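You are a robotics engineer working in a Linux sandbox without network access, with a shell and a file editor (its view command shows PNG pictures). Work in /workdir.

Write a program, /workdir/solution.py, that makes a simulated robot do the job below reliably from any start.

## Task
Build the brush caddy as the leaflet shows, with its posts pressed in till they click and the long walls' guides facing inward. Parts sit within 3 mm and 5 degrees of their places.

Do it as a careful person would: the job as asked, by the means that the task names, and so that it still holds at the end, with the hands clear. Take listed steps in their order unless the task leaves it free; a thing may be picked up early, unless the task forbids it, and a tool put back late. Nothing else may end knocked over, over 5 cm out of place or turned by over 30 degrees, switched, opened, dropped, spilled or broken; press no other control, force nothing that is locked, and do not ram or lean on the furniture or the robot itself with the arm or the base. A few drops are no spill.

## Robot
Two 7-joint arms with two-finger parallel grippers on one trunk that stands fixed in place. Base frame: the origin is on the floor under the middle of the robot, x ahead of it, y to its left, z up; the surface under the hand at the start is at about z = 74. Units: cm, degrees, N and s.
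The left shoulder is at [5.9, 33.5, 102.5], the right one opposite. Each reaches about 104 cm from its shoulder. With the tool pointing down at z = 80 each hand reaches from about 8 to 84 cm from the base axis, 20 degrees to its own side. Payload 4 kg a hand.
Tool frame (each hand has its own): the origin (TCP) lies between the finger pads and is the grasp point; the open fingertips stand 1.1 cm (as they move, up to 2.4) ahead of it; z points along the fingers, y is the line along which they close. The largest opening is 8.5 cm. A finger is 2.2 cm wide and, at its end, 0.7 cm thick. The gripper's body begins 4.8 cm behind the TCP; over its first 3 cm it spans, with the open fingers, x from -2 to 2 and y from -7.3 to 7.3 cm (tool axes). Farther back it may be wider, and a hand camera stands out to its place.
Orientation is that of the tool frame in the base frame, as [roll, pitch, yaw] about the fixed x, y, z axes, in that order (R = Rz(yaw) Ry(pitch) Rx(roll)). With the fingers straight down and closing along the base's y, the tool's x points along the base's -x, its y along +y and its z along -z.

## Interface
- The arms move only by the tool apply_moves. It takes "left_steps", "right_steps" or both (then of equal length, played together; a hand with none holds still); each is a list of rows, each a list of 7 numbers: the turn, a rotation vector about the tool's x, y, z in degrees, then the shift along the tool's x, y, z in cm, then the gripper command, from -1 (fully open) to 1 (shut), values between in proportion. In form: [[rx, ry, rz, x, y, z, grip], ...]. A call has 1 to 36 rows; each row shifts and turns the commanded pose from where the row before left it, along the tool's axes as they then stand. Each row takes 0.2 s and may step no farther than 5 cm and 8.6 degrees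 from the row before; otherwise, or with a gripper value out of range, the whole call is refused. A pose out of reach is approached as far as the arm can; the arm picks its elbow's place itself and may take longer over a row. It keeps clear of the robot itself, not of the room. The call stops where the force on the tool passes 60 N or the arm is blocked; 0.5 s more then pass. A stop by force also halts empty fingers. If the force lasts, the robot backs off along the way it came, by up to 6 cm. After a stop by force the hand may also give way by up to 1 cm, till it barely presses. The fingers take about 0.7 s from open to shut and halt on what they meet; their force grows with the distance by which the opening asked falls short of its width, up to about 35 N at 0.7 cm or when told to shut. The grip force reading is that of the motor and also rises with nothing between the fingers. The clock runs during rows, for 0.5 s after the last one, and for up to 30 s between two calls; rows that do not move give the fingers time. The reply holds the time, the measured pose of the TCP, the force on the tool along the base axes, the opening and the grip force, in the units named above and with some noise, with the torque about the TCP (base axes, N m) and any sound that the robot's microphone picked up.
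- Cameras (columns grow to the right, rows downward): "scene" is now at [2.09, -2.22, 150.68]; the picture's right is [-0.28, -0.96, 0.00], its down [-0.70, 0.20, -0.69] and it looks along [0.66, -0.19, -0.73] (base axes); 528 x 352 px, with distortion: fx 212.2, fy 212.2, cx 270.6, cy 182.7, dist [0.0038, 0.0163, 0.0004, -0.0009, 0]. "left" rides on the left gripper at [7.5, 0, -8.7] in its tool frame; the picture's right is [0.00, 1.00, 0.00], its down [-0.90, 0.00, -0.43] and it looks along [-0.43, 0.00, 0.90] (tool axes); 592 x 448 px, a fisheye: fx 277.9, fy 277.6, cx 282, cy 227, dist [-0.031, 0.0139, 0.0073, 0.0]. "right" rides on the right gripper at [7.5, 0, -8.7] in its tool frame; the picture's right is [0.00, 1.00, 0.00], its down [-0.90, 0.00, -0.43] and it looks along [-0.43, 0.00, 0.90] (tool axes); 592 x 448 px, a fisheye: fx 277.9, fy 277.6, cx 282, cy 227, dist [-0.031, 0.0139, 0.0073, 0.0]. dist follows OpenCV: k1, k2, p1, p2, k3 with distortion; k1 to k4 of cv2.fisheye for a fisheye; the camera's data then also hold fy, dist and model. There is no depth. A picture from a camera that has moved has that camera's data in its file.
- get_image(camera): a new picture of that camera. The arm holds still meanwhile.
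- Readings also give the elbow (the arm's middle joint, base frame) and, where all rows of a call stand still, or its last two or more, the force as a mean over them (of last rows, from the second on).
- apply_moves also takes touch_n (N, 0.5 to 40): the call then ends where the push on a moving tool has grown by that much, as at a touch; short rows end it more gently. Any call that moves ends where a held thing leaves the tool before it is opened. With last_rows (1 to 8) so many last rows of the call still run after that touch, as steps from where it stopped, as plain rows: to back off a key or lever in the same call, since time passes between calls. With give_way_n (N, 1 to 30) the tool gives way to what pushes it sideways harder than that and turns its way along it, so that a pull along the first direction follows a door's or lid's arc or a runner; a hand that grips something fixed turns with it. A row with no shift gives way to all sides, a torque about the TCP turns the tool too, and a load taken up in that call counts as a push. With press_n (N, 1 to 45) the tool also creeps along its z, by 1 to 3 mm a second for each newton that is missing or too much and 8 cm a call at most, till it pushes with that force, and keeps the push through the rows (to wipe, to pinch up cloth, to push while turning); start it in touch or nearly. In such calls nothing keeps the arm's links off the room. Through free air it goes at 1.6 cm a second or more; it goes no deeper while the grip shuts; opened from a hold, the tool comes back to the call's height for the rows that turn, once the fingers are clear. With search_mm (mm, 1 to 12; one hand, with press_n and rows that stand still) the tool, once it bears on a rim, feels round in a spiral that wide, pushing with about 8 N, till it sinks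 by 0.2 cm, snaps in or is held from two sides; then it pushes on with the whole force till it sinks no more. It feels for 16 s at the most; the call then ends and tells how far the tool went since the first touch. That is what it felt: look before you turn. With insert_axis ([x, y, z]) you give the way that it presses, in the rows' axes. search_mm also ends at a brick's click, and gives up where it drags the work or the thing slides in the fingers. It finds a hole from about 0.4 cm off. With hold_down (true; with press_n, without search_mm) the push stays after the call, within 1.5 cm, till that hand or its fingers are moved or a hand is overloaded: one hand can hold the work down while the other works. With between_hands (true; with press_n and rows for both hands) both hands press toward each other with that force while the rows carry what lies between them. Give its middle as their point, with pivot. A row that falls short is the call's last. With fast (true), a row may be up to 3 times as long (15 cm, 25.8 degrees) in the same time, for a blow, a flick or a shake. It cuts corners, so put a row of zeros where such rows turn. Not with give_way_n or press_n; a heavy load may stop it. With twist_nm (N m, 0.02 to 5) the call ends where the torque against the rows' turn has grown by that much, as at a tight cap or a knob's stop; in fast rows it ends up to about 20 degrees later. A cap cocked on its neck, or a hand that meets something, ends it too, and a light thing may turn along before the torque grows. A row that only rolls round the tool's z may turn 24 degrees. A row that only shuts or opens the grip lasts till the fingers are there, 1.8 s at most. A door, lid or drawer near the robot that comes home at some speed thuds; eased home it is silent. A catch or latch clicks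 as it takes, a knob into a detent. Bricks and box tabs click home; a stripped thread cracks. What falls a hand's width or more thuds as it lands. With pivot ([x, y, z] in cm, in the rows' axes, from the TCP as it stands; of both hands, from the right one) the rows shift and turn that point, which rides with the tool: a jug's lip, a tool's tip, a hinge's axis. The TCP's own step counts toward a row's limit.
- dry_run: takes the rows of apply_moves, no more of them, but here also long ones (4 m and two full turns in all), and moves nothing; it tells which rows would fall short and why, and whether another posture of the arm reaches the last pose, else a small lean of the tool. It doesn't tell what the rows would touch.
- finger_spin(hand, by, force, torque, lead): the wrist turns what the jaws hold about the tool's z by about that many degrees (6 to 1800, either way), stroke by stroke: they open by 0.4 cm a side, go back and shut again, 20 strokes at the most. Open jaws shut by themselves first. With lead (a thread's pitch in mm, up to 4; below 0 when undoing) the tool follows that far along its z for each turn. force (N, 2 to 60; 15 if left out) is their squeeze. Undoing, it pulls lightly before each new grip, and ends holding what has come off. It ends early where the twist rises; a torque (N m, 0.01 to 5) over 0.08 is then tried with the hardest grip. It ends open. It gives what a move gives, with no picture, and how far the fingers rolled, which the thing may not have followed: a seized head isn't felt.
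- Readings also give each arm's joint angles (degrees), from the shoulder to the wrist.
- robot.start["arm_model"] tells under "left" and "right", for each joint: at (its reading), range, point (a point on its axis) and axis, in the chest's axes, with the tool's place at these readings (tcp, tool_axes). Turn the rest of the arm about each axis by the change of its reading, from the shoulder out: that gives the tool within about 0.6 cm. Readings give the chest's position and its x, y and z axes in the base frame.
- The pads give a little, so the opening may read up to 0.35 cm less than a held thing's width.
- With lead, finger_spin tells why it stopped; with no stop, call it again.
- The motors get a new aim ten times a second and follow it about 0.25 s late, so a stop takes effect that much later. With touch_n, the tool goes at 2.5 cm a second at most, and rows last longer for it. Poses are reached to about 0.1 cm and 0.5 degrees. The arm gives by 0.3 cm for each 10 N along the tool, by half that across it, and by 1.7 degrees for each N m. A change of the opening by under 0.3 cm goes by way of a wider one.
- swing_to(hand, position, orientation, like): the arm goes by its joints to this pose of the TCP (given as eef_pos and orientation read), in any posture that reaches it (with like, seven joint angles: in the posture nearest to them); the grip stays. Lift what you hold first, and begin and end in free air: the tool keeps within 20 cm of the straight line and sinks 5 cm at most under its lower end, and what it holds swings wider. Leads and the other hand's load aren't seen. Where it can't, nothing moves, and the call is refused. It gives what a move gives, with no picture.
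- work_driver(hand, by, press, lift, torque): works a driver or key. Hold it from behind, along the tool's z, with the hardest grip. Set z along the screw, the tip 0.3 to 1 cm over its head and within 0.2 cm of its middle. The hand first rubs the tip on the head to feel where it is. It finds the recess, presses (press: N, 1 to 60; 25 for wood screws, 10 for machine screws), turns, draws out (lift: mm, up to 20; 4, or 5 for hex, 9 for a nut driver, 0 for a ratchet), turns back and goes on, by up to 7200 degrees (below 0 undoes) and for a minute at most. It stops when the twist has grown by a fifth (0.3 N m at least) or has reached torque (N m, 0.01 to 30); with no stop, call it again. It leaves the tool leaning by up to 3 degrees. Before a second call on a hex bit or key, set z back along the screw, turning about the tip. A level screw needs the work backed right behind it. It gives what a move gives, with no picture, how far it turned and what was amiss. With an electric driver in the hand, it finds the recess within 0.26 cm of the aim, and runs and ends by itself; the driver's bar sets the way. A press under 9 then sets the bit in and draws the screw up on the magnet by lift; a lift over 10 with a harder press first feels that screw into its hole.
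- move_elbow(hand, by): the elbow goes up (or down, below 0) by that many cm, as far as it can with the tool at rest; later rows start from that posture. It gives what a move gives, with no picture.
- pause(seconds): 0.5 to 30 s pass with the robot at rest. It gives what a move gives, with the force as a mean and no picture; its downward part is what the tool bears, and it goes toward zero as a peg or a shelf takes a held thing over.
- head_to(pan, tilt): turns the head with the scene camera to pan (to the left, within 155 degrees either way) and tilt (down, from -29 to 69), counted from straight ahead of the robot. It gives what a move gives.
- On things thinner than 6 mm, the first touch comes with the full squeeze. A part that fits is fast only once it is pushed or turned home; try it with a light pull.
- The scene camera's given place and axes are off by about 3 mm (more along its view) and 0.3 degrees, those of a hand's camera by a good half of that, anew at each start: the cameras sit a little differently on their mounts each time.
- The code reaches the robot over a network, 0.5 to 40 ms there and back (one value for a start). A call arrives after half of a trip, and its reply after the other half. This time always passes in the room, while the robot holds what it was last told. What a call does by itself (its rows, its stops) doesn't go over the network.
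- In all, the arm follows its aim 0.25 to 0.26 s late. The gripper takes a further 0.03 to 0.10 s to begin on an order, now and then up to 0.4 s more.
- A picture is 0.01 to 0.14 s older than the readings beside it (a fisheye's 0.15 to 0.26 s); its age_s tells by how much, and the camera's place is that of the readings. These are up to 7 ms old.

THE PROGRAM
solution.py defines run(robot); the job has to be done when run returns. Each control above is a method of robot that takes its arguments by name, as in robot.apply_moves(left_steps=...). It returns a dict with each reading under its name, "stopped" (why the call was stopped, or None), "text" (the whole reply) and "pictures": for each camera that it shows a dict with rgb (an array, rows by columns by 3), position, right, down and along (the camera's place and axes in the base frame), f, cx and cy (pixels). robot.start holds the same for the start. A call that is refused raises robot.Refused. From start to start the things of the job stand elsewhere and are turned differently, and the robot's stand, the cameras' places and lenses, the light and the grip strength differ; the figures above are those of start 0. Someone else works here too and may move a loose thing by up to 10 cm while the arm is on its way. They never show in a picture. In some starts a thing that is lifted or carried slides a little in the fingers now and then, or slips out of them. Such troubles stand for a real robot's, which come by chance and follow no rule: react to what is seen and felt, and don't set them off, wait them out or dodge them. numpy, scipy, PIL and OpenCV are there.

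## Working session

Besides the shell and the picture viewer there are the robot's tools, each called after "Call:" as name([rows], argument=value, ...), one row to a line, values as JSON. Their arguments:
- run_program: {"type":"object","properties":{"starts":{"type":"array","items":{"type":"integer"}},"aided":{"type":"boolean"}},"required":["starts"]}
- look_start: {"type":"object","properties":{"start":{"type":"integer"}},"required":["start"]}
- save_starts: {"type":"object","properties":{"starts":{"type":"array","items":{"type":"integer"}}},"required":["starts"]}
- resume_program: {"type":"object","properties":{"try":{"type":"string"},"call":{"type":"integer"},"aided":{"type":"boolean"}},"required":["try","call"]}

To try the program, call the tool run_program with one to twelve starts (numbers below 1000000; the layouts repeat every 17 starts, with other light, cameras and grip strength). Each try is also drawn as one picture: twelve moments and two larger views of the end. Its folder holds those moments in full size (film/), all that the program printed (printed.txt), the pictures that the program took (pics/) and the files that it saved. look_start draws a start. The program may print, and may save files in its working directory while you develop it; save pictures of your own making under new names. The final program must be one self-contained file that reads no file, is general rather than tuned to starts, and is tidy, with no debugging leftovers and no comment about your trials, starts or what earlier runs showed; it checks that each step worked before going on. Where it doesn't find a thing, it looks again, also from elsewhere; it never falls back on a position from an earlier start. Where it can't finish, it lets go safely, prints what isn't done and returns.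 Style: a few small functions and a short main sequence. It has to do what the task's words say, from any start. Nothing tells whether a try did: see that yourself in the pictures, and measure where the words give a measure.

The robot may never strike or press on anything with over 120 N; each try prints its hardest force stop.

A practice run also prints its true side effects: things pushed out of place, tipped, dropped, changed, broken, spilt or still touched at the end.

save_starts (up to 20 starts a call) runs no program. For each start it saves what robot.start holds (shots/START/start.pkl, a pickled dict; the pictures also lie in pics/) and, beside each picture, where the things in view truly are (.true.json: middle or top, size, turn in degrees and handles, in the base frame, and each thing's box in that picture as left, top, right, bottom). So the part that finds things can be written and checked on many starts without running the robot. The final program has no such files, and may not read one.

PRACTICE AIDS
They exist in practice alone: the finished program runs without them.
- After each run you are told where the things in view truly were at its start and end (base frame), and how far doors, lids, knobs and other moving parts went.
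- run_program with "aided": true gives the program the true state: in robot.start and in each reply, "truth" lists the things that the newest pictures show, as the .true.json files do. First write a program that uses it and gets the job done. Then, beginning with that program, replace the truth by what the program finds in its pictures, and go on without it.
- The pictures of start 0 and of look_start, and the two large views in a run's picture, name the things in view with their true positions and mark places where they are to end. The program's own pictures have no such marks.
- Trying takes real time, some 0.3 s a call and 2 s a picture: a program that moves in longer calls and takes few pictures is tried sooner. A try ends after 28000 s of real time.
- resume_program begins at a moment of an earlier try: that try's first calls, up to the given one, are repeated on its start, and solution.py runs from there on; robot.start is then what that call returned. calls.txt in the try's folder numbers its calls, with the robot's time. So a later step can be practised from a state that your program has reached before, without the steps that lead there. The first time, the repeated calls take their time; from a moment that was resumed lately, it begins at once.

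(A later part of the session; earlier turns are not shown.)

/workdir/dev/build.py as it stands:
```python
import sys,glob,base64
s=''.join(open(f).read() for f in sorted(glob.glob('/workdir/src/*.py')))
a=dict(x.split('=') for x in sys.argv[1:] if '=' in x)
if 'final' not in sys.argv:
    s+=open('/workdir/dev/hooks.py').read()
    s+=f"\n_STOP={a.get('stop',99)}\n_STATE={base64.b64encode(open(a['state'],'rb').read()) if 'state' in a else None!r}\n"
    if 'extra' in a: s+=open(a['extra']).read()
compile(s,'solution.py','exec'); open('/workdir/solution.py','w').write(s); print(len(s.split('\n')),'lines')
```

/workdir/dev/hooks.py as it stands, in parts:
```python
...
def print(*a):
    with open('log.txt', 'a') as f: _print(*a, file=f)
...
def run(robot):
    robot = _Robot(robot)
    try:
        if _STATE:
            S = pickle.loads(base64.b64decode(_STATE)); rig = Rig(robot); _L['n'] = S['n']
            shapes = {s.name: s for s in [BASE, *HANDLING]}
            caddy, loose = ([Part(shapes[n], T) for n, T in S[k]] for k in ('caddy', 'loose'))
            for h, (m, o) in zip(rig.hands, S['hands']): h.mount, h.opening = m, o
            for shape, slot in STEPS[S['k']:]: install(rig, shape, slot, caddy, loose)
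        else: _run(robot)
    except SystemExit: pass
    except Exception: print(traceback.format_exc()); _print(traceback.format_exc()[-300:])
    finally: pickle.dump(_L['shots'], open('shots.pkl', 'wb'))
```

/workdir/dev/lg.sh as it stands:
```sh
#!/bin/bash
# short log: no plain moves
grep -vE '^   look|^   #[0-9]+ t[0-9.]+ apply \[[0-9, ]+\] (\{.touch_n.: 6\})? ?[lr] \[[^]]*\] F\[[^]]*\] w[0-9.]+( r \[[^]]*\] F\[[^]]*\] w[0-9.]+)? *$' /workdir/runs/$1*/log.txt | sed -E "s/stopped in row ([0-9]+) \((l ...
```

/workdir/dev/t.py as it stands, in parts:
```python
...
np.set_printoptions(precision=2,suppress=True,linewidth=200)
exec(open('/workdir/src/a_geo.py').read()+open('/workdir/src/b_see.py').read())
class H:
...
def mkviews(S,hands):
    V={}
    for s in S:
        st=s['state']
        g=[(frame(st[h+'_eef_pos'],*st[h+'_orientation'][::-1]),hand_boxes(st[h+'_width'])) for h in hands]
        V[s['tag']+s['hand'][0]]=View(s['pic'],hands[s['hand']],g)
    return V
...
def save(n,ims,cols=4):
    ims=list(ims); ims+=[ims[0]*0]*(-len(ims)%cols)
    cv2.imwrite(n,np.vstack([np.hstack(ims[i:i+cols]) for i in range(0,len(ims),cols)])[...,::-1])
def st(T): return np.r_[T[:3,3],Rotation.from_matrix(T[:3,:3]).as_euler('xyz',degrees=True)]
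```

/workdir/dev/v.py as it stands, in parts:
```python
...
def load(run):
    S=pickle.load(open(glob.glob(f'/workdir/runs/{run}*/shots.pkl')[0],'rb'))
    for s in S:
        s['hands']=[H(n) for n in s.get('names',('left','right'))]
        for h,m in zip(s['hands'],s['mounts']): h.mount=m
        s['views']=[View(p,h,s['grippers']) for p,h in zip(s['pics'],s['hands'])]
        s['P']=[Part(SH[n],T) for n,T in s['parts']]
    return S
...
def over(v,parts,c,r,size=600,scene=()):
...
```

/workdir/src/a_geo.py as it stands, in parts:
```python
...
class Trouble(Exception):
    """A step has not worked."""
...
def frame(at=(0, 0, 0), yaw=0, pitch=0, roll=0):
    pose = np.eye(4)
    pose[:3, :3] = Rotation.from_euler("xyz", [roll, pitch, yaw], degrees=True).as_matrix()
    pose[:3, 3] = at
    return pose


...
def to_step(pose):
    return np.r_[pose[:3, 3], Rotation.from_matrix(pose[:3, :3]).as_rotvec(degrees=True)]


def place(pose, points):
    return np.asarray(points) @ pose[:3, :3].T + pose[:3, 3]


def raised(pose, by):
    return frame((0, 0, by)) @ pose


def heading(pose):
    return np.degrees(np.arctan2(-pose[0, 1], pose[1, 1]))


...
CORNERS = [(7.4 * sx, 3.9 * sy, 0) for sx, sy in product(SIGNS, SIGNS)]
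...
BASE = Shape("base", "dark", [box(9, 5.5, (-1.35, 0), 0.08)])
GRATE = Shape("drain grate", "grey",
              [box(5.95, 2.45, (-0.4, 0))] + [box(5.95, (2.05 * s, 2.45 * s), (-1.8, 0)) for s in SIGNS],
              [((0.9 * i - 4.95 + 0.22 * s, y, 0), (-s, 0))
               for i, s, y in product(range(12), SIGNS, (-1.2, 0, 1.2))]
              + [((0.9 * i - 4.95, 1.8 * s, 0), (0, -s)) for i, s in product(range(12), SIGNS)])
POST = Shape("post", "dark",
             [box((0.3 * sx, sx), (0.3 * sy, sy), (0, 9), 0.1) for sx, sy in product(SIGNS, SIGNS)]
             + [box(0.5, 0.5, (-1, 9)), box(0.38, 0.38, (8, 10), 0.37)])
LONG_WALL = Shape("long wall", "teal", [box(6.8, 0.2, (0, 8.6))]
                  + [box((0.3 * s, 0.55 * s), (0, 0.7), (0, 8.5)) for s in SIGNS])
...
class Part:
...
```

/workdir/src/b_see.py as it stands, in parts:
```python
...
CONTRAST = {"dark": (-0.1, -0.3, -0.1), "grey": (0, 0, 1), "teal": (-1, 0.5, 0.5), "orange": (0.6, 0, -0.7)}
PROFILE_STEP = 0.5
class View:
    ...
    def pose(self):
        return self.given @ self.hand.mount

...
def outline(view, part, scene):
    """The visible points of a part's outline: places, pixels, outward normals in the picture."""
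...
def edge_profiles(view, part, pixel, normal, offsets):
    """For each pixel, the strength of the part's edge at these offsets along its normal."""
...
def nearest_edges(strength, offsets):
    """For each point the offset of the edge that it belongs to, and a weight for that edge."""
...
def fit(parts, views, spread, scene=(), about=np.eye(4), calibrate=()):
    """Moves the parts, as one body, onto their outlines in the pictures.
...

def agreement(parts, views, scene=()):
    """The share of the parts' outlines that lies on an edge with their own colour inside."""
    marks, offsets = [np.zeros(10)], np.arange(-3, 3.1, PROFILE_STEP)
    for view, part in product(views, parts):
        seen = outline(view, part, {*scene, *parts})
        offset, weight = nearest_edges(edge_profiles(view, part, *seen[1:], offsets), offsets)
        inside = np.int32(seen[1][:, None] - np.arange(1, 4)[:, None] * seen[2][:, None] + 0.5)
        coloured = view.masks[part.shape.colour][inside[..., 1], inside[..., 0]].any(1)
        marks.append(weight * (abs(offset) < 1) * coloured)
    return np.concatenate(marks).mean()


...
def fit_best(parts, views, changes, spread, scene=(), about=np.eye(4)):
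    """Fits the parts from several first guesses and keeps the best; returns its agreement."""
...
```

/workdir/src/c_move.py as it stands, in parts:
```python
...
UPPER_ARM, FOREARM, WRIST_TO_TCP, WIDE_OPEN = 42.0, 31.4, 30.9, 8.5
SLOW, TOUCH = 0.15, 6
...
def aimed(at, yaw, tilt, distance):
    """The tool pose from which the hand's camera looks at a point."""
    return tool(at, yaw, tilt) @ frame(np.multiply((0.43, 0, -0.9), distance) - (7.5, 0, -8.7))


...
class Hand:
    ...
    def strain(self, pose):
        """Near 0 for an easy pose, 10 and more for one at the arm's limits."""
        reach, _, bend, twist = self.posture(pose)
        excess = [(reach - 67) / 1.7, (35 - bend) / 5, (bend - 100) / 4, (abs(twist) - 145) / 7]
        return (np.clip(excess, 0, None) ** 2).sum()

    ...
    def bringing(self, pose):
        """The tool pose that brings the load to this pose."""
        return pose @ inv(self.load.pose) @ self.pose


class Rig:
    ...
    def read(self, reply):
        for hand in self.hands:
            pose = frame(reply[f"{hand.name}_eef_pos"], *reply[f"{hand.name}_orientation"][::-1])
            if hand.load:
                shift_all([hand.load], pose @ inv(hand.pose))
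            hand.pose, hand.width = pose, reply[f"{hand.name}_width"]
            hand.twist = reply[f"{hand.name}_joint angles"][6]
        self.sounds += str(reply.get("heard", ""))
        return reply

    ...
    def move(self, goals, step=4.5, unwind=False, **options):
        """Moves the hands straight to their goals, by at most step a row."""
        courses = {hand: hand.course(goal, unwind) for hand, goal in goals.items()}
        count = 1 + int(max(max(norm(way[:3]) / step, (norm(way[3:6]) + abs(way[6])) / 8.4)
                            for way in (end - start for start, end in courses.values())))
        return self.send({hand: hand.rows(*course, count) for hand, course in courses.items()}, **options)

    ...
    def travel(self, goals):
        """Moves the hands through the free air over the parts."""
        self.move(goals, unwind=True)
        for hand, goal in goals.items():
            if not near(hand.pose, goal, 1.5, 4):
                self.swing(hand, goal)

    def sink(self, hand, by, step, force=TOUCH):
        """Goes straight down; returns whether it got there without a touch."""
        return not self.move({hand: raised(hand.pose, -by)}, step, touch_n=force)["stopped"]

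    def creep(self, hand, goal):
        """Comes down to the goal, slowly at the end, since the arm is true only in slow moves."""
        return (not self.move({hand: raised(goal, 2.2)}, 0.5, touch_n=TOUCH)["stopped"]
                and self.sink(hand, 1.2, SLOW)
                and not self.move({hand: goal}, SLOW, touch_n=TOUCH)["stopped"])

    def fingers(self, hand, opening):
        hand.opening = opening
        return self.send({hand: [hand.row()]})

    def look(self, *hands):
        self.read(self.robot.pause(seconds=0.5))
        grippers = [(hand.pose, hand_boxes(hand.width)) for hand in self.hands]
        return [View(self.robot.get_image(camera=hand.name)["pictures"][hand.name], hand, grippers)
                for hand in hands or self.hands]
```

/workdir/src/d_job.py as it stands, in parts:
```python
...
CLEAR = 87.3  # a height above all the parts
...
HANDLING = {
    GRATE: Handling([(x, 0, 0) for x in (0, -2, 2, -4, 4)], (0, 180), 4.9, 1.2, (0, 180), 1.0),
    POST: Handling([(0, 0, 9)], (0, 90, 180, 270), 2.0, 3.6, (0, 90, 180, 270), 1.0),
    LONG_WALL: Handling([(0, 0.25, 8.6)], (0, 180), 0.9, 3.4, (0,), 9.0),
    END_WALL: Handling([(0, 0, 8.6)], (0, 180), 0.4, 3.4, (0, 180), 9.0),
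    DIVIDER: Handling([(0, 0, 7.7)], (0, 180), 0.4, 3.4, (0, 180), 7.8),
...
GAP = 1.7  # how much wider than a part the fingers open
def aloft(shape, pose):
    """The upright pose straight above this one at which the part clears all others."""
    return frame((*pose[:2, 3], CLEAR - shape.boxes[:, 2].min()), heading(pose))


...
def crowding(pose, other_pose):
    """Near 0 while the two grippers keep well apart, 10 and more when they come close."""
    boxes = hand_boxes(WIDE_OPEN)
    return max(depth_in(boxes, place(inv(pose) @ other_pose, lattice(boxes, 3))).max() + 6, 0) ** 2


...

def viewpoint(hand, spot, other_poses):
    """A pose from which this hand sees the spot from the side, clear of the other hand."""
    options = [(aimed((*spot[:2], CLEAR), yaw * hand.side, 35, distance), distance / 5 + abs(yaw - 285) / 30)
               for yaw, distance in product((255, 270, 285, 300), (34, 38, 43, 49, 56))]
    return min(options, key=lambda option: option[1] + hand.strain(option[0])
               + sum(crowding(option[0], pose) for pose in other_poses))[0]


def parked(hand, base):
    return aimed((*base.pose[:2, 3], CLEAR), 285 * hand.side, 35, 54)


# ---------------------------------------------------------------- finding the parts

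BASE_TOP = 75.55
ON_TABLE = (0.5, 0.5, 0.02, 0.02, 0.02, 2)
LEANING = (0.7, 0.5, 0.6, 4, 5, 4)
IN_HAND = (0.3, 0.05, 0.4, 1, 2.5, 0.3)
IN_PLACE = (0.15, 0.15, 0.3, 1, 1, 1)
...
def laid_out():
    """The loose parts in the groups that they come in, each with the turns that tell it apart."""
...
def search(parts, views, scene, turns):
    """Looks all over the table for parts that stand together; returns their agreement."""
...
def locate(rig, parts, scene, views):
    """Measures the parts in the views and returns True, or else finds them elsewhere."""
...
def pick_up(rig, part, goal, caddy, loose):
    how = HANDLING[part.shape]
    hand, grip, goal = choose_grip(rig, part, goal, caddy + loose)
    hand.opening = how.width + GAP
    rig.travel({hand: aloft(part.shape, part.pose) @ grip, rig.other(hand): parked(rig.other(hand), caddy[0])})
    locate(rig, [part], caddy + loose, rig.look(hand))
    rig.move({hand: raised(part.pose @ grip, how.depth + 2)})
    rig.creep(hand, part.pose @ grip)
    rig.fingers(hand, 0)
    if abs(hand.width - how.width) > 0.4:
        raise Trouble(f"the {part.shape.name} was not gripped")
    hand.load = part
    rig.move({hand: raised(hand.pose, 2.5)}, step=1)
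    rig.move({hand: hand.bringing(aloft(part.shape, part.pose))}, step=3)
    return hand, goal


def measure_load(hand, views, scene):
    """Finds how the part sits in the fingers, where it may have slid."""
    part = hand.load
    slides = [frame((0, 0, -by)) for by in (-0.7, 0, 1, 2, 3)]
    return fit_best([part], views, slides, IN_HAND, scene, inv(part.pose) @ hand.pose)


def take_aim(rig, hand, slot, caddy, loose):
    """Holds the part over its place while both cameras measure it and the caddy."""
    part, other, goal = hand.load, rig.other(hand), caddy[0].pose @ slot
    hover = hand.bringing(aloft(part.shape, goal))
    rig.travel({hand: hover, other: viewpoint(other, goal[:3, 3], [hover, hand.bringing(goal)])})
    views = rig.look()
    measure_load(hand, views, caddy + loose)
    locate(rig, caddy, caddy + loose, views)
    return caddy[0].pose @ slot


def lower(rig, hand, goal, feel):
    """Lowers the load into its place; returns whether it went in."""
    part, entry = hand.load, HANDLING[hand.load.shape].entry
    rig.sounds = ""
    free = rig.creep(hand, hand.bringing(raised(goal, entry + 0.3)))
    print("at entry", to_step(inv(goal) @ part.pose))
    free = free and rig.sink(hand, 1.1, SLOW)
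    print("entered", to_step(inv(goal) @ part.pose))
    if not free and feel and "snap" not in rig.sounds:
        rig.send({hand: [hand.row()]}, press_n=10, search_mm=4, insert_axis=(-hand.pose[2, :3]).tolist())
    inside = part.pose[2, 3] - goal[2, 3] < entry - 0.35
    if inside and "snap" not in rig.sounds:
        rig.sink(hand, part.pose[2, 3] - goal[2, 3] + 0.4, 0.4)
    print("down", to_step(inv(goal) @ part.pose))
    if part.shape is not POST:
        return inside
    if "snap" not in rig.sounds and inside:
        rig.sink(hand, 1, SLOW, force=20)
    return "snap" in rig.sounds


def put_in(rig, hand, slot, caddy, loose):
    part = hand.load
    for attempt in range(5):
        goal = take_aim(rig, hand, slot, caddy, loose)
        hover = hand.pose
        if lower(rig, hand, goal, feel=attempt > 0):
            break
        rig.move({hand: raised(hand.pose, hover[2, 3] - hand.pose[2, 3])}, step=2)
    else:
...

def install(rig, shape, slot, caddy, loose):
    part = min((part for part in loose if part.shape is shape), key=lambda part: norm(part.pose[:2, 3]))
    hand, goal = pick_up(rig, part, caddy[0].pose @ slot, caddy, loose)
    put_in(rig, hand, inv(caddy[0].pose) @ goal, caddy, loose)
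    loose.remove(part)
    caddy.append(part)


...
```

View /tmp/a.png

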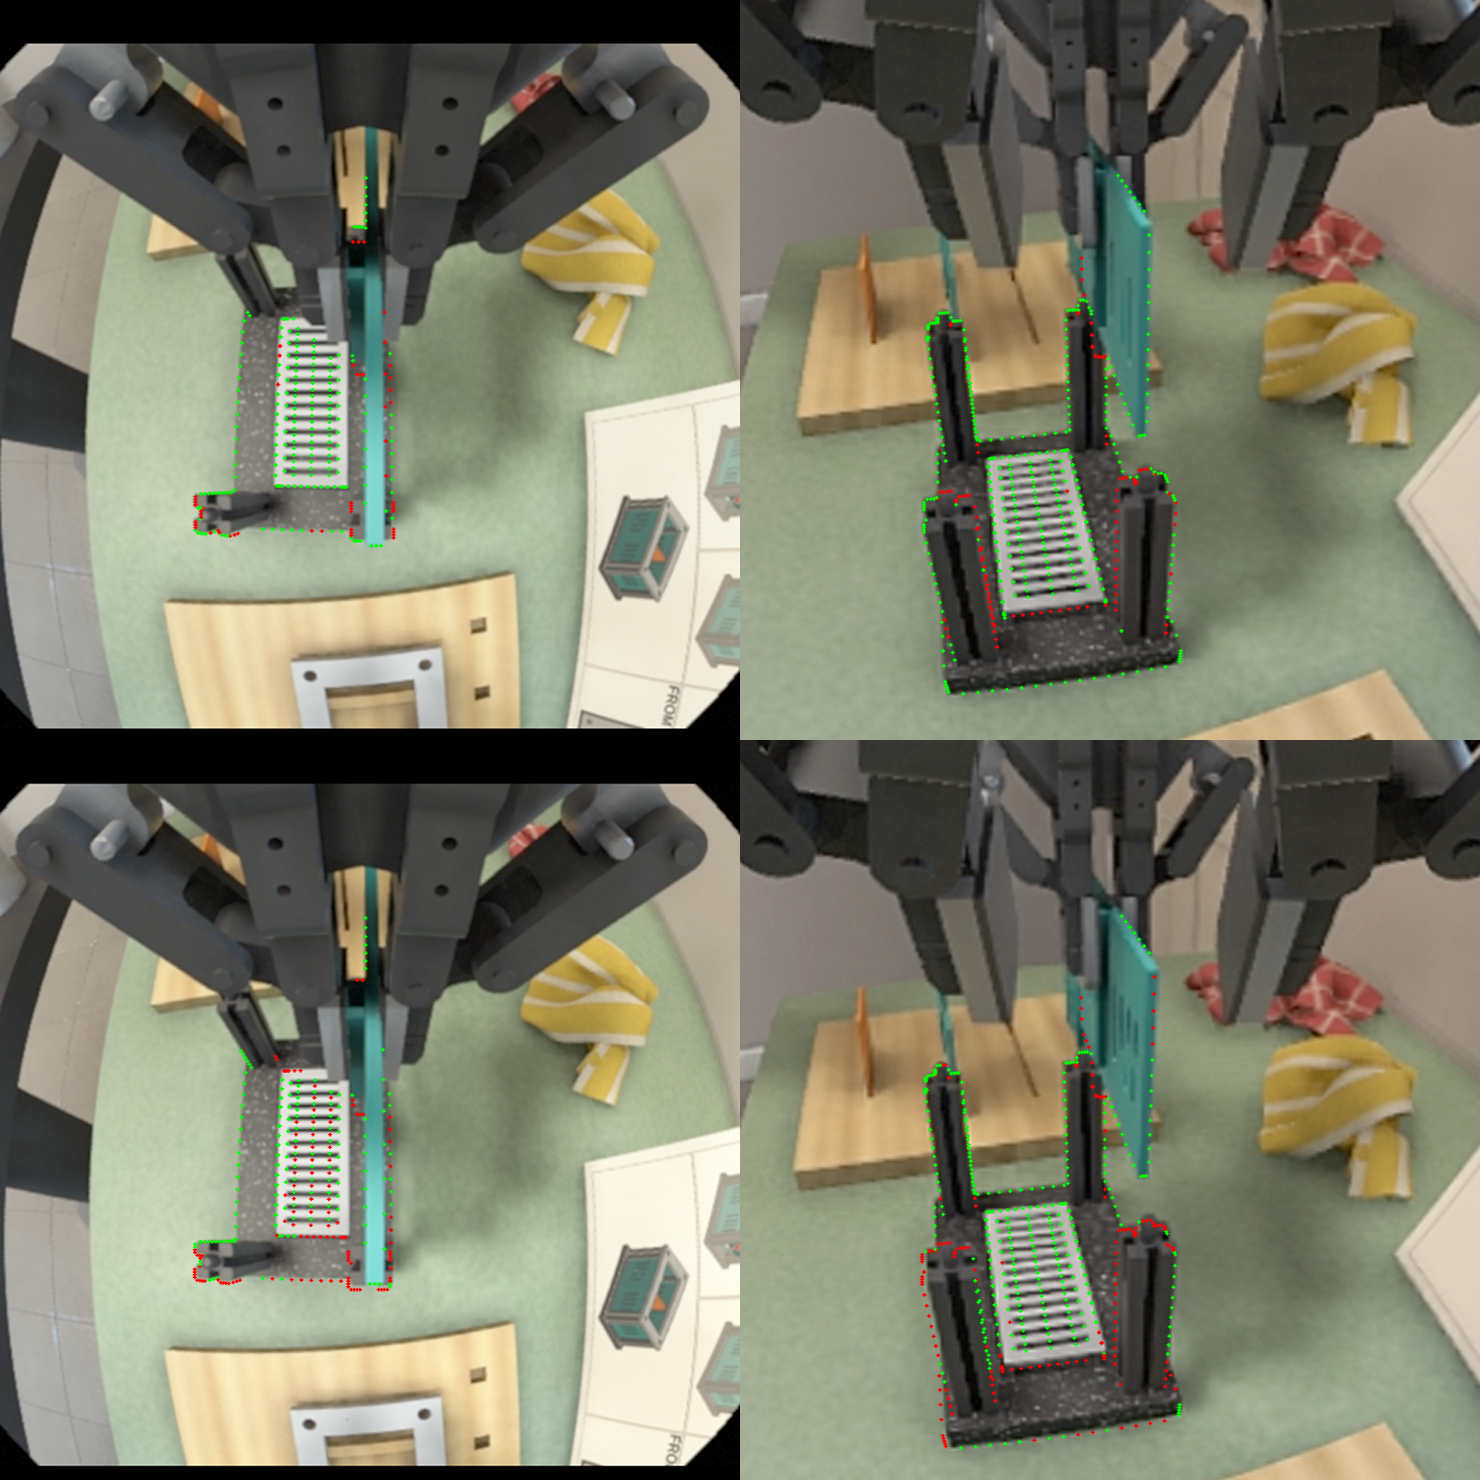

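```bash
cd /workdir; grep "#177" runs/012_start0/log.txt | cut -c1-600; cat > /tmp/c.py <<'E'
exec(open('/workdir/dev/v.py').read())
S=load('012')
for idx in ([11],[13],[11,13],[14],[15]):
    vs=[v for i in idx for v in S[i]['views']]; P=S[idx[-1]]['P']; cad=[q for q in P if q.shape in(BASE,POST,GRATE)]
    base=cad[0]; fit([base],vs,(.3,.3,.02,.02,.02,1),P); print(idx,'base',st(base.pose),round(agreement([base],vs,P),2))
    for p in cad[2:]:
        c=min(CORNERS,key=lambda c:norm(place(base.pose,c)-p.pose[:3,3])); p.pose=base.pose@frame(c)
        fit([p],vs,(.01,.01,.1,1,1,1.5),P); print('    ',c,'top off',(place(inv(base.pose)@p.pose,(0,0,9))-c),'yaw',round(heading(inv(base.pose)@p.pose),1),np.array([agreement([p],[v],P) for v in vs]))
E
python3 /tmp/c.py
```

```text
   #177 t285.9 apply [1] {'press_n': 10, 'search_mm': 4} l [59.13, -10.52, 90.62] F[-0.9, -1.5, 0.1] w0.88 stopped in row 1 (left hand): it sank and bears again, or is held from {'the left tool went since the first touch': [-0.09, -0.97, -1.29], 'heard': 'pop'} ['the left tool went since the first touch: [-0.09, -0.97, -1.29]', 'heard: pop']
[11] base [55.41 -9.65 75.57  0.   -0.01 85.85] 0.86
     (7.4, 3.9, 0) top off [ 0.   -0.01  9.03] yaw 0.4 [0.25 0.78]
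     (7.4, -3.9, 0) top off [-0.02 -0.01  9.04] yaw 0.9 [0.6  0.52]
     (-7.4, 3.9, 0) top off [-0.03  0.02  9.03] yaw 0.7 [0.82 0.88]
     (-7.4, -3.9, 0) top off [0.02 0.03 9.  ] yaw 0.4 [0.77 0.27]
[13] base [55.36 -9.62 75.57  0.01 -0.01 85.91] 0.83
     (7.4, 3.9, 0) top off [ 0.02 -0.04  9.  ] yaw 0.6 [0.08 0.81]
     (7.4, -3.9, 0) top off [ 0.01 -0.08  9.  ] yaw -0.5 [0.29 0.63]
     (-7.4, 3.9, 0) top off [0.   0.03 9.04] yaw 0.7 [0.75 0.47]
     (-7.4, -3.9, 0) top off [-0.    0.02  9.07] yaw -0.5 [0.33 0.49]
[11, 13] base [55.4  -9.64 75.57  0.01 -0.01 85.84] 0.88
     (7.4, 3.9, 0) top off [-0.02 -0.01  9.03] yaw 0.6 [0.25 0.5  0.08 0.81]
     (7.4, -3.9, 0) top off [-0.02 -0.03  9.04] yaw 0.1 [0.62 0.53 0.29 0.62]
     (-7.4, 3.9, 0) top off [-0.01  0.02  9.04] yaw 0.9 [0.78 0.84 0.68 0.41]
     (-7.4, -3.9, 0) top off [0.02 0.05 9.05] yaw -0.3 [0.66 0.29 0.3  0.48]
[14] base [55.41 -9.5  75.57  0.   -0.   86.47] 0.8
     (7.4, 3.9, 0) top off [ 0.04 -0.03  9.  ] yaw 0.7 [0.27 0.81]
     (7.4, -3.9, 0) top off [-0.04 -0.06  8.98] yaw -0.7 [0.   0.67]
     (-7.4, 3.9, 0) top off [0.02 0.04 9.04] yaw 0.9 [0.69 0.49]
     (-7.4, -3.9, 0) top off [0.01 0.03 9.07] yaw -0.6 [0.29 0.52]
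[15] base [55.61 -9.38 75.56  0.01  0.   87.87] 0.7
     (7.4, 3.9, 0) top off [ 0.07 -0.    8.99] yaw 0.3 [0.37 0.84]
     (7.4, -3.9, 0) top off [0.04 0.03 8.99] yaw -0.2 [0.64 0.3 ]
     (-7.4, 3.9, 0) top off [ 0.01 -0.01  9.06] yaw -0.0 [0.5  0.28]
     (-7.4, -3.9, 0) top off [ 0.31 -0.01  8.95] yaw -0.3 [0.36 0.03]
```

```bash
cd /workdir; python3 - <<'E'
s=open('src/d_job.py').read()
a=s.index('def viewpoint'); b=s.index('def parked')
s=s[:a]+'''def viewpoint(hand, spot, other_poses):
    """A pose from which this hand sees the spot from the side, clear of the other hand."""
    options = [(aimed((*spot[:2], CLEAR), yaw * hand.side, 35, distance), distance / 5 + abs(yaw - 280) / 30)
               for yaw, distance in product((255, 270, 285, 300), (34, 38, 43, 49, 56))]
    return min(options, key=lambda option: option[1] + hand.strain(option[0])
               + sum(crowding(option[0], pose) for pose in other_poses))[0]


def showing(hand, hover):
    """The pose near hover that turns the load's gripped side to the other hand."""
    corners = place(inv(hand.pose), hand.load.corners)
    poses = [hover @ frame(yaw=turn) for turn in ((0, 25, -25, 50, -50, 75, -75) if hand.load.stands else (0,))]
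    poses = [raised(pose, CLEAR - place(pose, corners)[:, 2].min()) for pose in poses]
    return min(poses, key=lambda pose: hand.strain(pose) + 6 * max(0.85 - abs(pose[1, 1]), 0)
               + norm(to_step(inv(hover) @ pose)) / 100)


'''+s[b:]
a=s.index('def take_aim'); b=s.index('def install')
s=s[:a]+'''def take_aim(rig, hand, slot, caddy, loose):
    """Holds the part over its place while both cameras measure it and the caddy."""
    part, other, goal = hand.load, rig.other(hand), caddy[0].pose @ slot
    hover = hand.bringing(aloft(part.shape, goal))
    shown = showing(hand, hover)
    rig.travel({hand: shown, other: viewpoint(other, goal[:3, 3], [shown, hover, hand.bringing(goal)])})
    views = rig.look()
    measure_load(hand, views, caddy + loose)
    locate(rig, caddy, caddy + loose, views)
    rig.move({hand: hand.bringing(aloft(part.shape, caddy[0].pose @ slot))})


def lower(rig, hand, goal):
    """Lowers the load into its place; returns whether it went in."""
    part, entry = hand.load, HANDLING[hand.load.shape].entry
    rig.sounds = ""
    free = rig.creep(hand, hand.bringing(raised(goal, entry + 0.3)))
    print("at entry", to_step(inv(goal) @ part.pose), hand.torque)
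    free = free and rig.sink(hand, 1.1, SLOW)
    print("entered", to_step(inv(goal) @ part.pose), hand.torque)
    if free and "snap" not in rig.sounds:
        rig.sink(hand, part.pose[2, 3] - goal[2, 3] + 0.4, 0.4)
    print("down", to_step(inv(goal) @ part.pose), hand.torque)
    inside = part.pose[2, 3] - goal[2, 3] < 0.7
    if part.shape is not POST:
        return inside
    if "snap" not in rig.sounds and inside:
        rig.sink(hand, 1, SLOW, force=20)
    return "snap" in rig.sounds


def put_in(rig, hand, slot, caddy, loose):
    part = hand.load
    for offset in ((0, 0), (0, 0), (0.12, 0), (-0.12, 0), (0, 0.12), (0, -0.12)):
        take_aim(rig, hand, slot, caddy, loose)
        hover, goal = hand.pose, caddy[0].pose @ slot
        if lower(rig, hand, goal @ frame((*offset, 0))):
            break
        rig.move({hand: raised(hand.pose, hover[2, 3] - hand.pose[2, 3])}, step=2)
    else:
        raise Trouble(f"the {part.shape.name} does not go in")
    hand.load, part.pose = None, goal
    rig.fingers(hand, HANDLING[part.shape].width + GAP)
    rig.move({hand: raised(hand.pose, HANDLING[part.shape].depth + 1)}, step=1.5)
    hand.opening = WIDE_OPEN
    rig.move({hand: raised(hover, 2)}, step=3)
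    views = rig.look()
    locate(rig, caddy, caddy + loose, views)
    part.pose = caddy[0].pose @ slot
    seen = Part(part.shape, part.pose)
    share = fit_best([seen], views, [np.eye(4), frame((0, 0, 0.8))], IN_PLACE, set(caddy + loose) - {part})
    print("placed", round(share, 2), to_step(inv(part.pose) @ seen.pose))


'''+s[b:]
s=s.replace("    hand.load = part\n","    hand.load, part.pose = part, hand.pose @ inv(grip)\n")
open('src/d_job.py','w').write(s)
s=open('src/c_move.py').read()
s=s.replace('''[6]
        self.sounds +=''','''[6]
            hand.torque = np.array(reply[f"{hand.name}_wrist_torque"])
        self.sounds +=''')
open('src/c_move.py','w').write(s)
s=open('dev/hooks.py').read()
s=s.replace("h.mount, h.opening = m, o","h.mount, h.opening = m, 8.5")
open('dev/hooks.py','w').write(s)
E
python3 dev/build.py state=runs/012_start0/state5.pkl; grep -n "" runs/012_start0/calls.txt | sed -n '1,2p;95,101p;144,148p'
```

```text
891 lines
1:1 1.5 s swing_to
2:2 3.5 s swing_to
95:95 162.6 s get_image
96:96 162.7 s get_image
97:97 166.3 s apply_moves
98:98 167.3 s pause
99:99 167.3 s get_image
100:100 168.3 s apply_moves
101:101 170.2 s apply_moves
144:144 238.1 s pause
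145:145 238.1 s get_image
146:146 238.1 s get_image
147:147 245.0 s apply_moves
148:148 246.0 s pause
```

Call:
resume_program(try="012_start0", call=146)

```text
start 0: the program ran to its end; ended at 318 s after 52 calls; force stops 0; side effects: none; picture: runs/013_start0/film.png
truly, at the start (base frame, cm): caddy base middle [55.4, -9.7, 74.8], turned -94.0 degrees; drain grate middle [66.9, -18.2, 75.7], turned -80.0 degrees; long wall panel middle [64.2, 17.0, 78.9], turned -90.0 degrees; end wall panel middle [53.0, 22.8, 78.9], turned -90.0 degrees; long wall panel middle [58.7, 17.0, 78.9], turned -90.0 degrees; end wall panel middle [53.0, 11.2, 78.9], turned -90.0 degrees; dividing panel middle [46.5, 17.0, 78.4], turned -90.0 degrees; top rim middle [58.1, -36.3, 77.0], turned -88.0 degrees; corner post middle [65.9, -27.0, 80.2], turned -88.0 degrees; corner post middle [66.1, -33.0, 80.2], turned -88.0 degrees; corner post middle [66.3, -39.0, 80.2], turned -88.0 degrees; corner post middle [66.5, -45.0, 80.2], turned -88.0 degrees; post block middle [56.3, -36.4, 75.3], turned -88.0 degrees; panel rack middle [54.0, 17.0, 74.9], turned -90.0 degrees; caddy leaflet middle [84.3, -33.9, 87.3], turned -95.0 degrees
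truly, at the end (base frame, cm): caddy base middle [55.4, -9.7, 74.8], turned -94.0 degrees; drain grate middle [55.5, -9.7, 75.5], turned -94.0 degrees; long wall panel middle [51.7, -9.4, 79.9], turned 86.0 degrees; end wall panel middle [53.0, 22.8, 78.9], turned -90.0 degrees; long wall panel middle [58.9, -10.0, 79.9], turned -94.0 degrees; end wall panel middle [53.0, 11.2, 78.9], turned -90.0 degrees; dividing panel middle [46.5, 17.0, 78.4], turned -90.0 degrees; top rim middle [58.1, -36.3, 77.0], turned -88.0 degrees; corner post middle [52.1, -2.0, 80.2], turned -4.0 degrees; corner post middle [59.9, -2.6, 80.3], turned -9.0 degrees; corner post middle [50.9, -16.8, 80.2], turned -4.0 degrees; corner post middle [58.7, -17.4, 80.2], turned -4.0 degrees; post block middle [56.3, -36.4, 75.3], turned -88.0 degrees; panel rack middle [54.0, 17.0, 74.9], turned -90.0 degrees; yellow dishcloth middle [81.1, 1.5, 76.5]; caddy leaflet middle [84.3, -33.9, 87.3], turned -95.0 degrees
^^^^^^^^
  File "solution.py", line 793, in put_in
    locate(rig, caddy, caddy + loose, views)
    ~~~~~~^^^^^^^^^^^^^^^^^^^^^^^^^^^^^^^^^^
  File "solution.py", line 719, in locate
    raise Trouble(f"the {parts[0].shape.name} is not where it was")
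<run_path>.Trouble: the base is not where it was
```

```bash
cd /workdir; dev/lg.sh 013
```

```text
STEP 5 long wall after call 149
 grip left [ 0.15 0.25 7.63 0. 12. 0. ] post [ 54.68 -10.64 48.19 78.01] [ 68.91 -34.52 79.42 57.16] 0.2
 best long wall 1 0.71 [58.98 17.04 74.64 -0. -0. 89.96] [0.71] 0.1
 best long wall 5 0.81 [ 60.34 -10.87 87.61 -9.82 -4.23 37.37] [0.6 0.81] 0.4
 best base 1 0.82 [55.41 -9.64 75.55 0.01 -0. 85.9 ] [0.86 0.78] 0.6
at entry [-0.01 -0.01 9.16 -0.11 0.03 0.1 ] [-0.02 0.02 -0.03]
entered [ 0.01 0.05 8.13 -0.11 0.03 0.1 ] [ 0.03 -0.05 0.01]
 #169 t275.0 apply [22]  l [59.0, -9.81, 83.3] F[1.3, 1.6, 0.4] w0.86 TOUCH 22 
down [-0.07 0.08 0.03 -0.11 0.13 0.1 ] [ 0.11 -0.04 -0.04]
 best base 1 0.78 [55.42 -9.69 75.54 0. 0. 85.5 ] [0.79 0.76] 0.6
 best long wall 2 0.8 [ 59.25 -10.04 75.81 -0.49 -0.05 85.58] [0.78 0.59] 0.1
placed 0.8 [-0.05 0.05 0.26 -0.49 -0.05 0.08]
STEP 6 long wall after call 175
 grip left [-0. 0.25 7.64 0. -0. 0. ] post [ 61.57 -15.79 61.91 66.35] [ 67.01 -43.08 82.57 -132.58] 0.1
 best long wall 1 0.81 [64.46 17.03 74.64 -0. -0. 89.77] [0.81] 0.1
 best long wall 5 0.62 [ 51.75 -9.54 87.47 0.29 -0.07 -144.63] [0.37 0.7 ] 0.4
 best base 1 0.63 [55.41 -9.76 75.55 0. 0. 85.54] [0.69 0.55] 0.4
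at entry [-0.05 -0. 9.31 -0.01 0.03 0.04] [ 0.02 0.01 -0.02]
entered [-0.08 0.03 8.23 0.29 0.03 0.04] [-0.03 -0.13 -0.03]
 #195 t313.6 apply [22]  l [51.69, -9.49, 83.23] F[0.5, 0.9, -0.1] w0.88 TOUCH 22 
down [-0.05 0.03 0.13 0.09 0.03 0.04] [ 0.03 -0.04 0.02]
 best base 1 0.52 [55.43 -9.75 75.54 0.01 0. 85.53] [0.48 0.55] 0.6
Traceback (most recent call last):
 File "solution.py", line 883, in run
 for shape, slot in STEPS[S['k']:]: install(rig, shape, slot, caddy, loose)
 ~~~~~~~^^^^^^^^^^^^^^^^^^^^^^^^^^^^^^^^
 File "solution.py", line 873, in install
 return _install(rig, shape, slot, caddy, loose)
 File "solution.py", line 803, in install
 put_in(rig, hand, inv(caddy[0].pose) @ goal, caddy, loose)
 ~~~~~~^^^^^^^^^^^^^^^^^^^^^^^^^^^^^^^^^^^^^^^^^^^^^^^^^^^^
 File "solution.py", line 793, in put_in
 locate(rig, caddy, caddy + loose, views)
 ~~~~~~^^^^^^^^^^^^^^^^^^^^^^^^^^^^^^^^^^
 File "solution.py", line 719, in locate
 raise Trouble(f"the {parts[0].shape.name} is not where it was")
<run_path>.Trouble: the base is not where it was
```

```bash
cd /workdir; ls runs/013_start0 runs/013_start0/film; grep -c heard runs/013_start0/log.txt; python3 - <<'E'
exec(open('/workdir/dev/v.py').read())
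S=load('013'); ims=[]
for i in (1,5):
    cad=[q for q in S[i]['P'] if q.shape in(BASE,POST,GRATE,LONG_WALL)]
    for v in S[i]['views']: ims+=[over(v,cad,place(cad[0].pose,(0,0,6)),14,740)]
save('/tmp/a.png',ims,2)
E
```

```text
runs/013_start0:
calls.txt
film
film.png
log.txt
pics
printed.txt
shots.pkl
solution.py
state5.pkl
state6.pkl

runs/013_start0/film:
00_84s.png
01_99s.png
02_114s.png
03_129s.png
04_146s.png
05_167s.png
06_188s.png
07_209s.png
08_233s.png
09_260s.png
10_290s.png
11_318s.png
0
```

View /tmp/a.png

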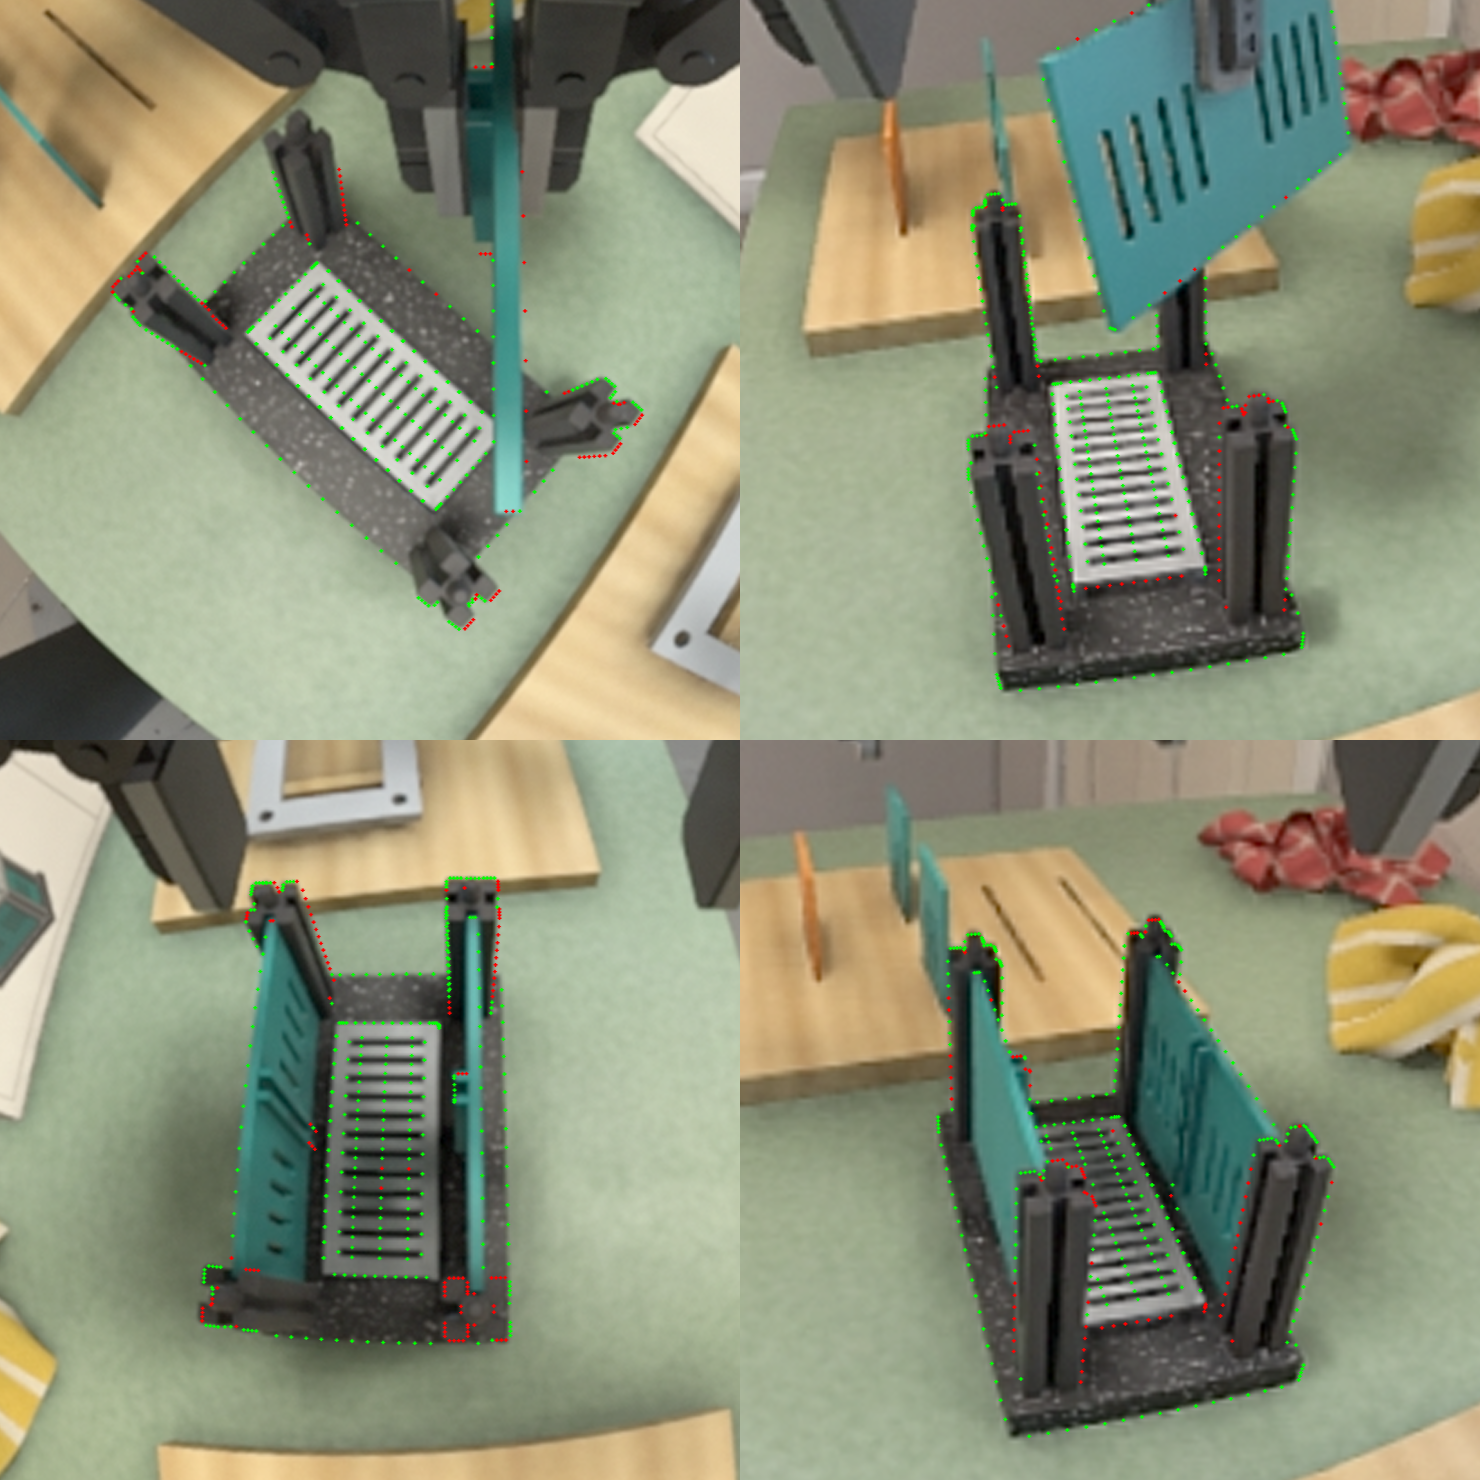

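```bash
cd /workdir; cat > /tmp/c.py <<'E'
exec(open('/workdir/dev/v.py').read())
S=load('013'); offsets=np.arange(-3,3.1,.5)
for i in (1,5):
    P=S[i]['P']; cad=[q for q in P if q.shape in(BASE,POST,GRATE) or (q.shape is LONG_WALL and i==5)]
    fit(cad,S[i]['views'],(.3,.3,.02,.02,.02,1),P)
    for v in S[i]['views']:
        o=[]
        for part in cad:
            seen=outline(v,part,set(P)); off,w=nearest_edges(edge_profiles(v,part,*seen[1:],offsets),offsets)
            ins=np.int32(seen[1][:,None]-np.arange(1,4)[:,None]*seen[2][:,None]+.5); c=v.masks[part.shape.colour][ins[...,1],ins[...,0]].any(1)
            o.append(f"{part.shape.name[:5]} n{len(w)} e{(w*(abs(off)<1)).mean():.2f} c{c.mean():.2f} b{np.median(off[w>.8]):.2f} {np.median(v.rgb[ins[:,1,1],ins[:,1,0]],0)}")
        print(i,v.hand.name,*o,sep='\n   ')
E
python3 /tmp/c.py
```

```text
1
   left
   base n43 e0.89 c0.98 b-0.00 [0.49 0.41 0.47]
   drain n185 e1.00 c1.00 b0.18 [1.47 1.25 1.52]
   post n59 e0.61 c1.00 b-0.51 [0.35 0.31 0.34]
   post n24 e0.62 c1.00 b-0.81 [0.3  0.26 0.3 ]
   post n27 e0.98 c1.00 b-0.11 [0.64 0.55 0.64]
   post n44 e0.80 c1.00 b-0.24 [0.48 0.42 0.48]
1
   right
   base n49 e1.00 c0.94 b-0.07 [0.2  0.17 0.18]
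   drain n195 e0.95 c0.95 b0.03 [1.4  1.22 1.47]
   post n71 e0.91 c0.97 b-0.12 [0.25 0.22 0.23]
   post n13 e0.85 c1.00 b-0.15 [0.18 0.16 0.17]
   post n67 e0.54 c1.00 b-0.30 [0.28 0.25 0.29]
   post n57 e0.50 c1.00 b0.12 [0.41 0.35 0.43]
5
   left
   base n37 e0.93 c1.00 b-0.10 [0.41 0.36 0.45]
   drain n159 e1.00 c0.38 b0.24 [0.64 0.57 0.71]
   post n46 e0.22 c1.00 b0.90 [0.33 0.27 0.32]
   post n34 e0.64 c1.00 b0.49 [0.27 0.24 0.25]
   post n73 e0.84 c0.59 b-0.04 [0.2  0.22 0.19]
   post n47 e0.58 c0.91 b-0.31 [0.43 0.36 0.38]
   long  n25 e0.69 c1.00 b-0.49 [0.34 0.7  0.81]
   long  n31 e0.90 c1.00 b0.44 [0.46 0.82 1.01]
5
   right
   base n51 e1.00 c0.96 b-0.15 [0.22 0.19 0.21]
   drain n116 e0.89 c0.28 b-0.14 [0.58 0.52 0.63]
   post n48 e0.83 c0.85 b-0.23 [0.22 0.19 0.2 ]
   post n45 e0.85 c0.87 b-0.14 [0.21 0.18 0.17]
   post n57 e0.42 c1.00 b-0.62 [0.33 0.3  0.36]
   post n58 e0.71 c1.00 b-0.58 [0.27 0.24 0.29]
   long  n21 e0.86 c1.00 b-0.55 [0.3  0.65 0.7 ]
   long  n25 e0.68 c1.00 b-0.04 [0.33 0.68 0.8 ]
```

```bash
cd /workdir; python3 - <<'E'
s=open('src/b_see.py').read()
a=s.index('def agreement'); b=s.index('GRID = ')
s=s[:a]+'''def agreement(parts, views, scene=()):
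    """The share of the parts' outlines that lies on edges in the pictures."""
    offsets = np.arange(-3, 3.1, PROFILE_STEP)
    strength = [edge_profiles(view, part, *outline(view, part, {*scene, *parts})[1:], offsets)
                for view, part in product(views, parts)]
    offset, weight = nearest_edges(np.vstack(strength), offsets)
    return (weight * (abs(offset) < 1)).sum() / (len(weight) + 8)


'''+s[b:]
open('src/b_see.py','w').write(s)
E
cat > /tmp/c.py <<'E'
exec(open('/workdir/dev/v.py').read())
exec(open('/workdir/src/c_move.py').read()+open('/workdir/src/d_job.py').read())
offsets=np.arange(-3,3.1,.5)
S=load('012'); S3=load('013')
sets=[]
for s in (2,5,8,12):
    X,_=pickle.load(open(f'/workdir/runs/006_start{s}/shots.pkl','rb')); hands={n:H(n) for n in('left','right')}; vs=list(mkviews(X,hands).values())
    base=Part(BASE,frame((0,0,75.55))); search([base],vs[:4],(),180); fit([base],vs,ON_TABLE,calibrate=list(hands.values())); loose=[]
    for parts,t in laid_out()[:4]: search(parts,vs[:4],[base]+loose,t); loose+=parts
    sets.append((vs,[base]+loose))
sets.append((S[11]['views']+S[13]['views'],[p for p in S[11]['P'] if p.shape in (BASE,POST,GRATE)]))
pickle.dump([[(p.shape.name,p.pose) for p in P] for vs,P in sets],open('/tmp/sets.pkl','wb'))
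for g in (1,1.6,2.2):
    print('gamma',g)
    for vs,P in sets:
        for v in vs: v.levels={c:(v.rgb**g)@np.float32(w)/g**.5 for c,w in CONTRAST.items()}
        R={}
        for p in P:
            fit([p],vs,(.1,.1,.05,.1,.1,.5),P)
            for v in vs:
                seen=outline(v,p,set(P))
                if len(seen[0]): R.setdefault(p.shape.name,[]).append(np.c_[nearest_edges(edge_profiles(v,p,*seen[1:],offsets),offsets)])
        o=''
        for n,r in R.items():
            r=np.vstack(r); ok=(r[:,1]>.8)&(abs(r[:,0])<1.5); o+=f" | {n[:4]} e{(r[:,1]*(abs(r[:,0])<1)).mean():.2f} b{np.median(r[ok,0]):+.2f} s{r[ok,0].std():.2f}"
        print(o)
E
python3 /tmp/c.py
```

```text
gamma 1
 | base e0.83 b-0.03 s0.26 | top  e0.76 b-0.07 s0.57 | post e0.78 b-0.50 s0.47 | long e0.99 b-0.17 s0.40 | end  e0.95 b-0.12 s0.39 | divi e0.91 b+0.01 s0.36
 | base e0.82 b-0.01 s0.37 | top  e0.84 b-0.10 s0.49 | post e0.87 b-0.31 s0.43 | long e0.98 b-0.12 s0.34 | end  e0.96 b-0.10 s0.41 | divi e0.87 b+0.05 s0.53
 | base e0.85 b+0.02 s0.29 | top  e0.70 b-0.13 s0.49 | post e0.87 b-0.35 s0.42 | long e0.97 b-0.10 s0.34 | end  e0.98 b-0.06 s0.39 | divi e0.96 b-0.02 s0.47
 | base e0.98 b-0.04 s0.24 | top  e0.74 b-0.11 s0.54 | post e0.83 b-0.38 s0.50 | long e0.98 b-0.10 s0.44 | end  e0.94 b-0.14 s0.46 | divi e0.99 b-0.03 s0.40
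 | base e0.94 b-0.05 s0.29 | drai e0.96 b+0.06 s0.30 | post e0.69 b-0.13 s0.51
gamma 1.6
 | base e0.82 b+0.10 s0.25 | top  e0.72 b-0.14 s0.55 | post e0.81 b-0.28 s0.41 | long e0.98 b+0.03 s0.37 | end  e0.92 b+0.04 s0.39 | divi e0.50 b+0.03 s0.53
 | base e0.82 b+0.05 s0.34 | top  e0.79 b-0.16 s0.49 | post e0.87 b-0.20 s0.41 | long e0.99 b+0.09 s0.36 | end  e0.96 b+0.10 s0.38 | divi e0.74 b+0.10 s0.49
 | base e0.85 b+0.08 s0.28 | top  e0.69 b-0.16 s0.45 | post e0.89 b-0.18 s0.39 | long e0.99 b+0.09 s0.31 | end  e0.98 b+0.11 s0.37 | divi e0.87 b+0.01 s0.44
 | base e0.97 b+0.07 s0.22 | top  e0.72 b-0.13 s0.49 | post e0.89 b-0.23 s0.47 | long e0.99 b+0.05 s0.41 | end  e0.98 b+0.13 s0.39 | divi e0.79 b+0.12 s0.38
 | base e0.92 b+0.06 s0.28 | drai e0.95 b-0.02 s0.28 | post e0.69 b-0.05 s0.45
gamma 2.2
 | base e0.80 b+0.21 s0.31 | top  e0.71 b-0.17 s0.49 | post e0.76 b-0.13 s0.37 | long e0.93 b+0.14 s0.41 | end  e0.87 b+0.15 s0.40 | divi e0.40 b+0.13 s0.62
 | base e0.80 b+0.12 s0.35 | top  e0.74 b-0.20 s0.50 | post e0.85 b-0.12 s0.40 | long e0.97 b+0.16 s0.41 | end  e0.96 b+0.22 s0.41 | divi e0.71 b+0.08 s0.49
 | base e0.85 b+0.14 s0.28 | top  e0.70 b-0.18 s0.41 | post e0.90 b-0.08 s0.38 | long e0.99 b+0.20 s0.34 | end  e0.98 b+0.23 s0.37 | divi e0.75 b-0.07 s0.56
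 | base e0.94 b+0.17 s0.23 | top  e0.69 b-0.15 s0.48 | post e0.89 b-0.10 s0.43 | long e0.96 b+0.28 s0.43 | end  e0.96 b+0.28 s0.39 | divi e0.69 b+0.13 s0.47
 | base e0.87 b+0.12 s0.33 | drai e0.95 b-0.08 s0.22 | post e0.66 b+0.02 s0.43
```

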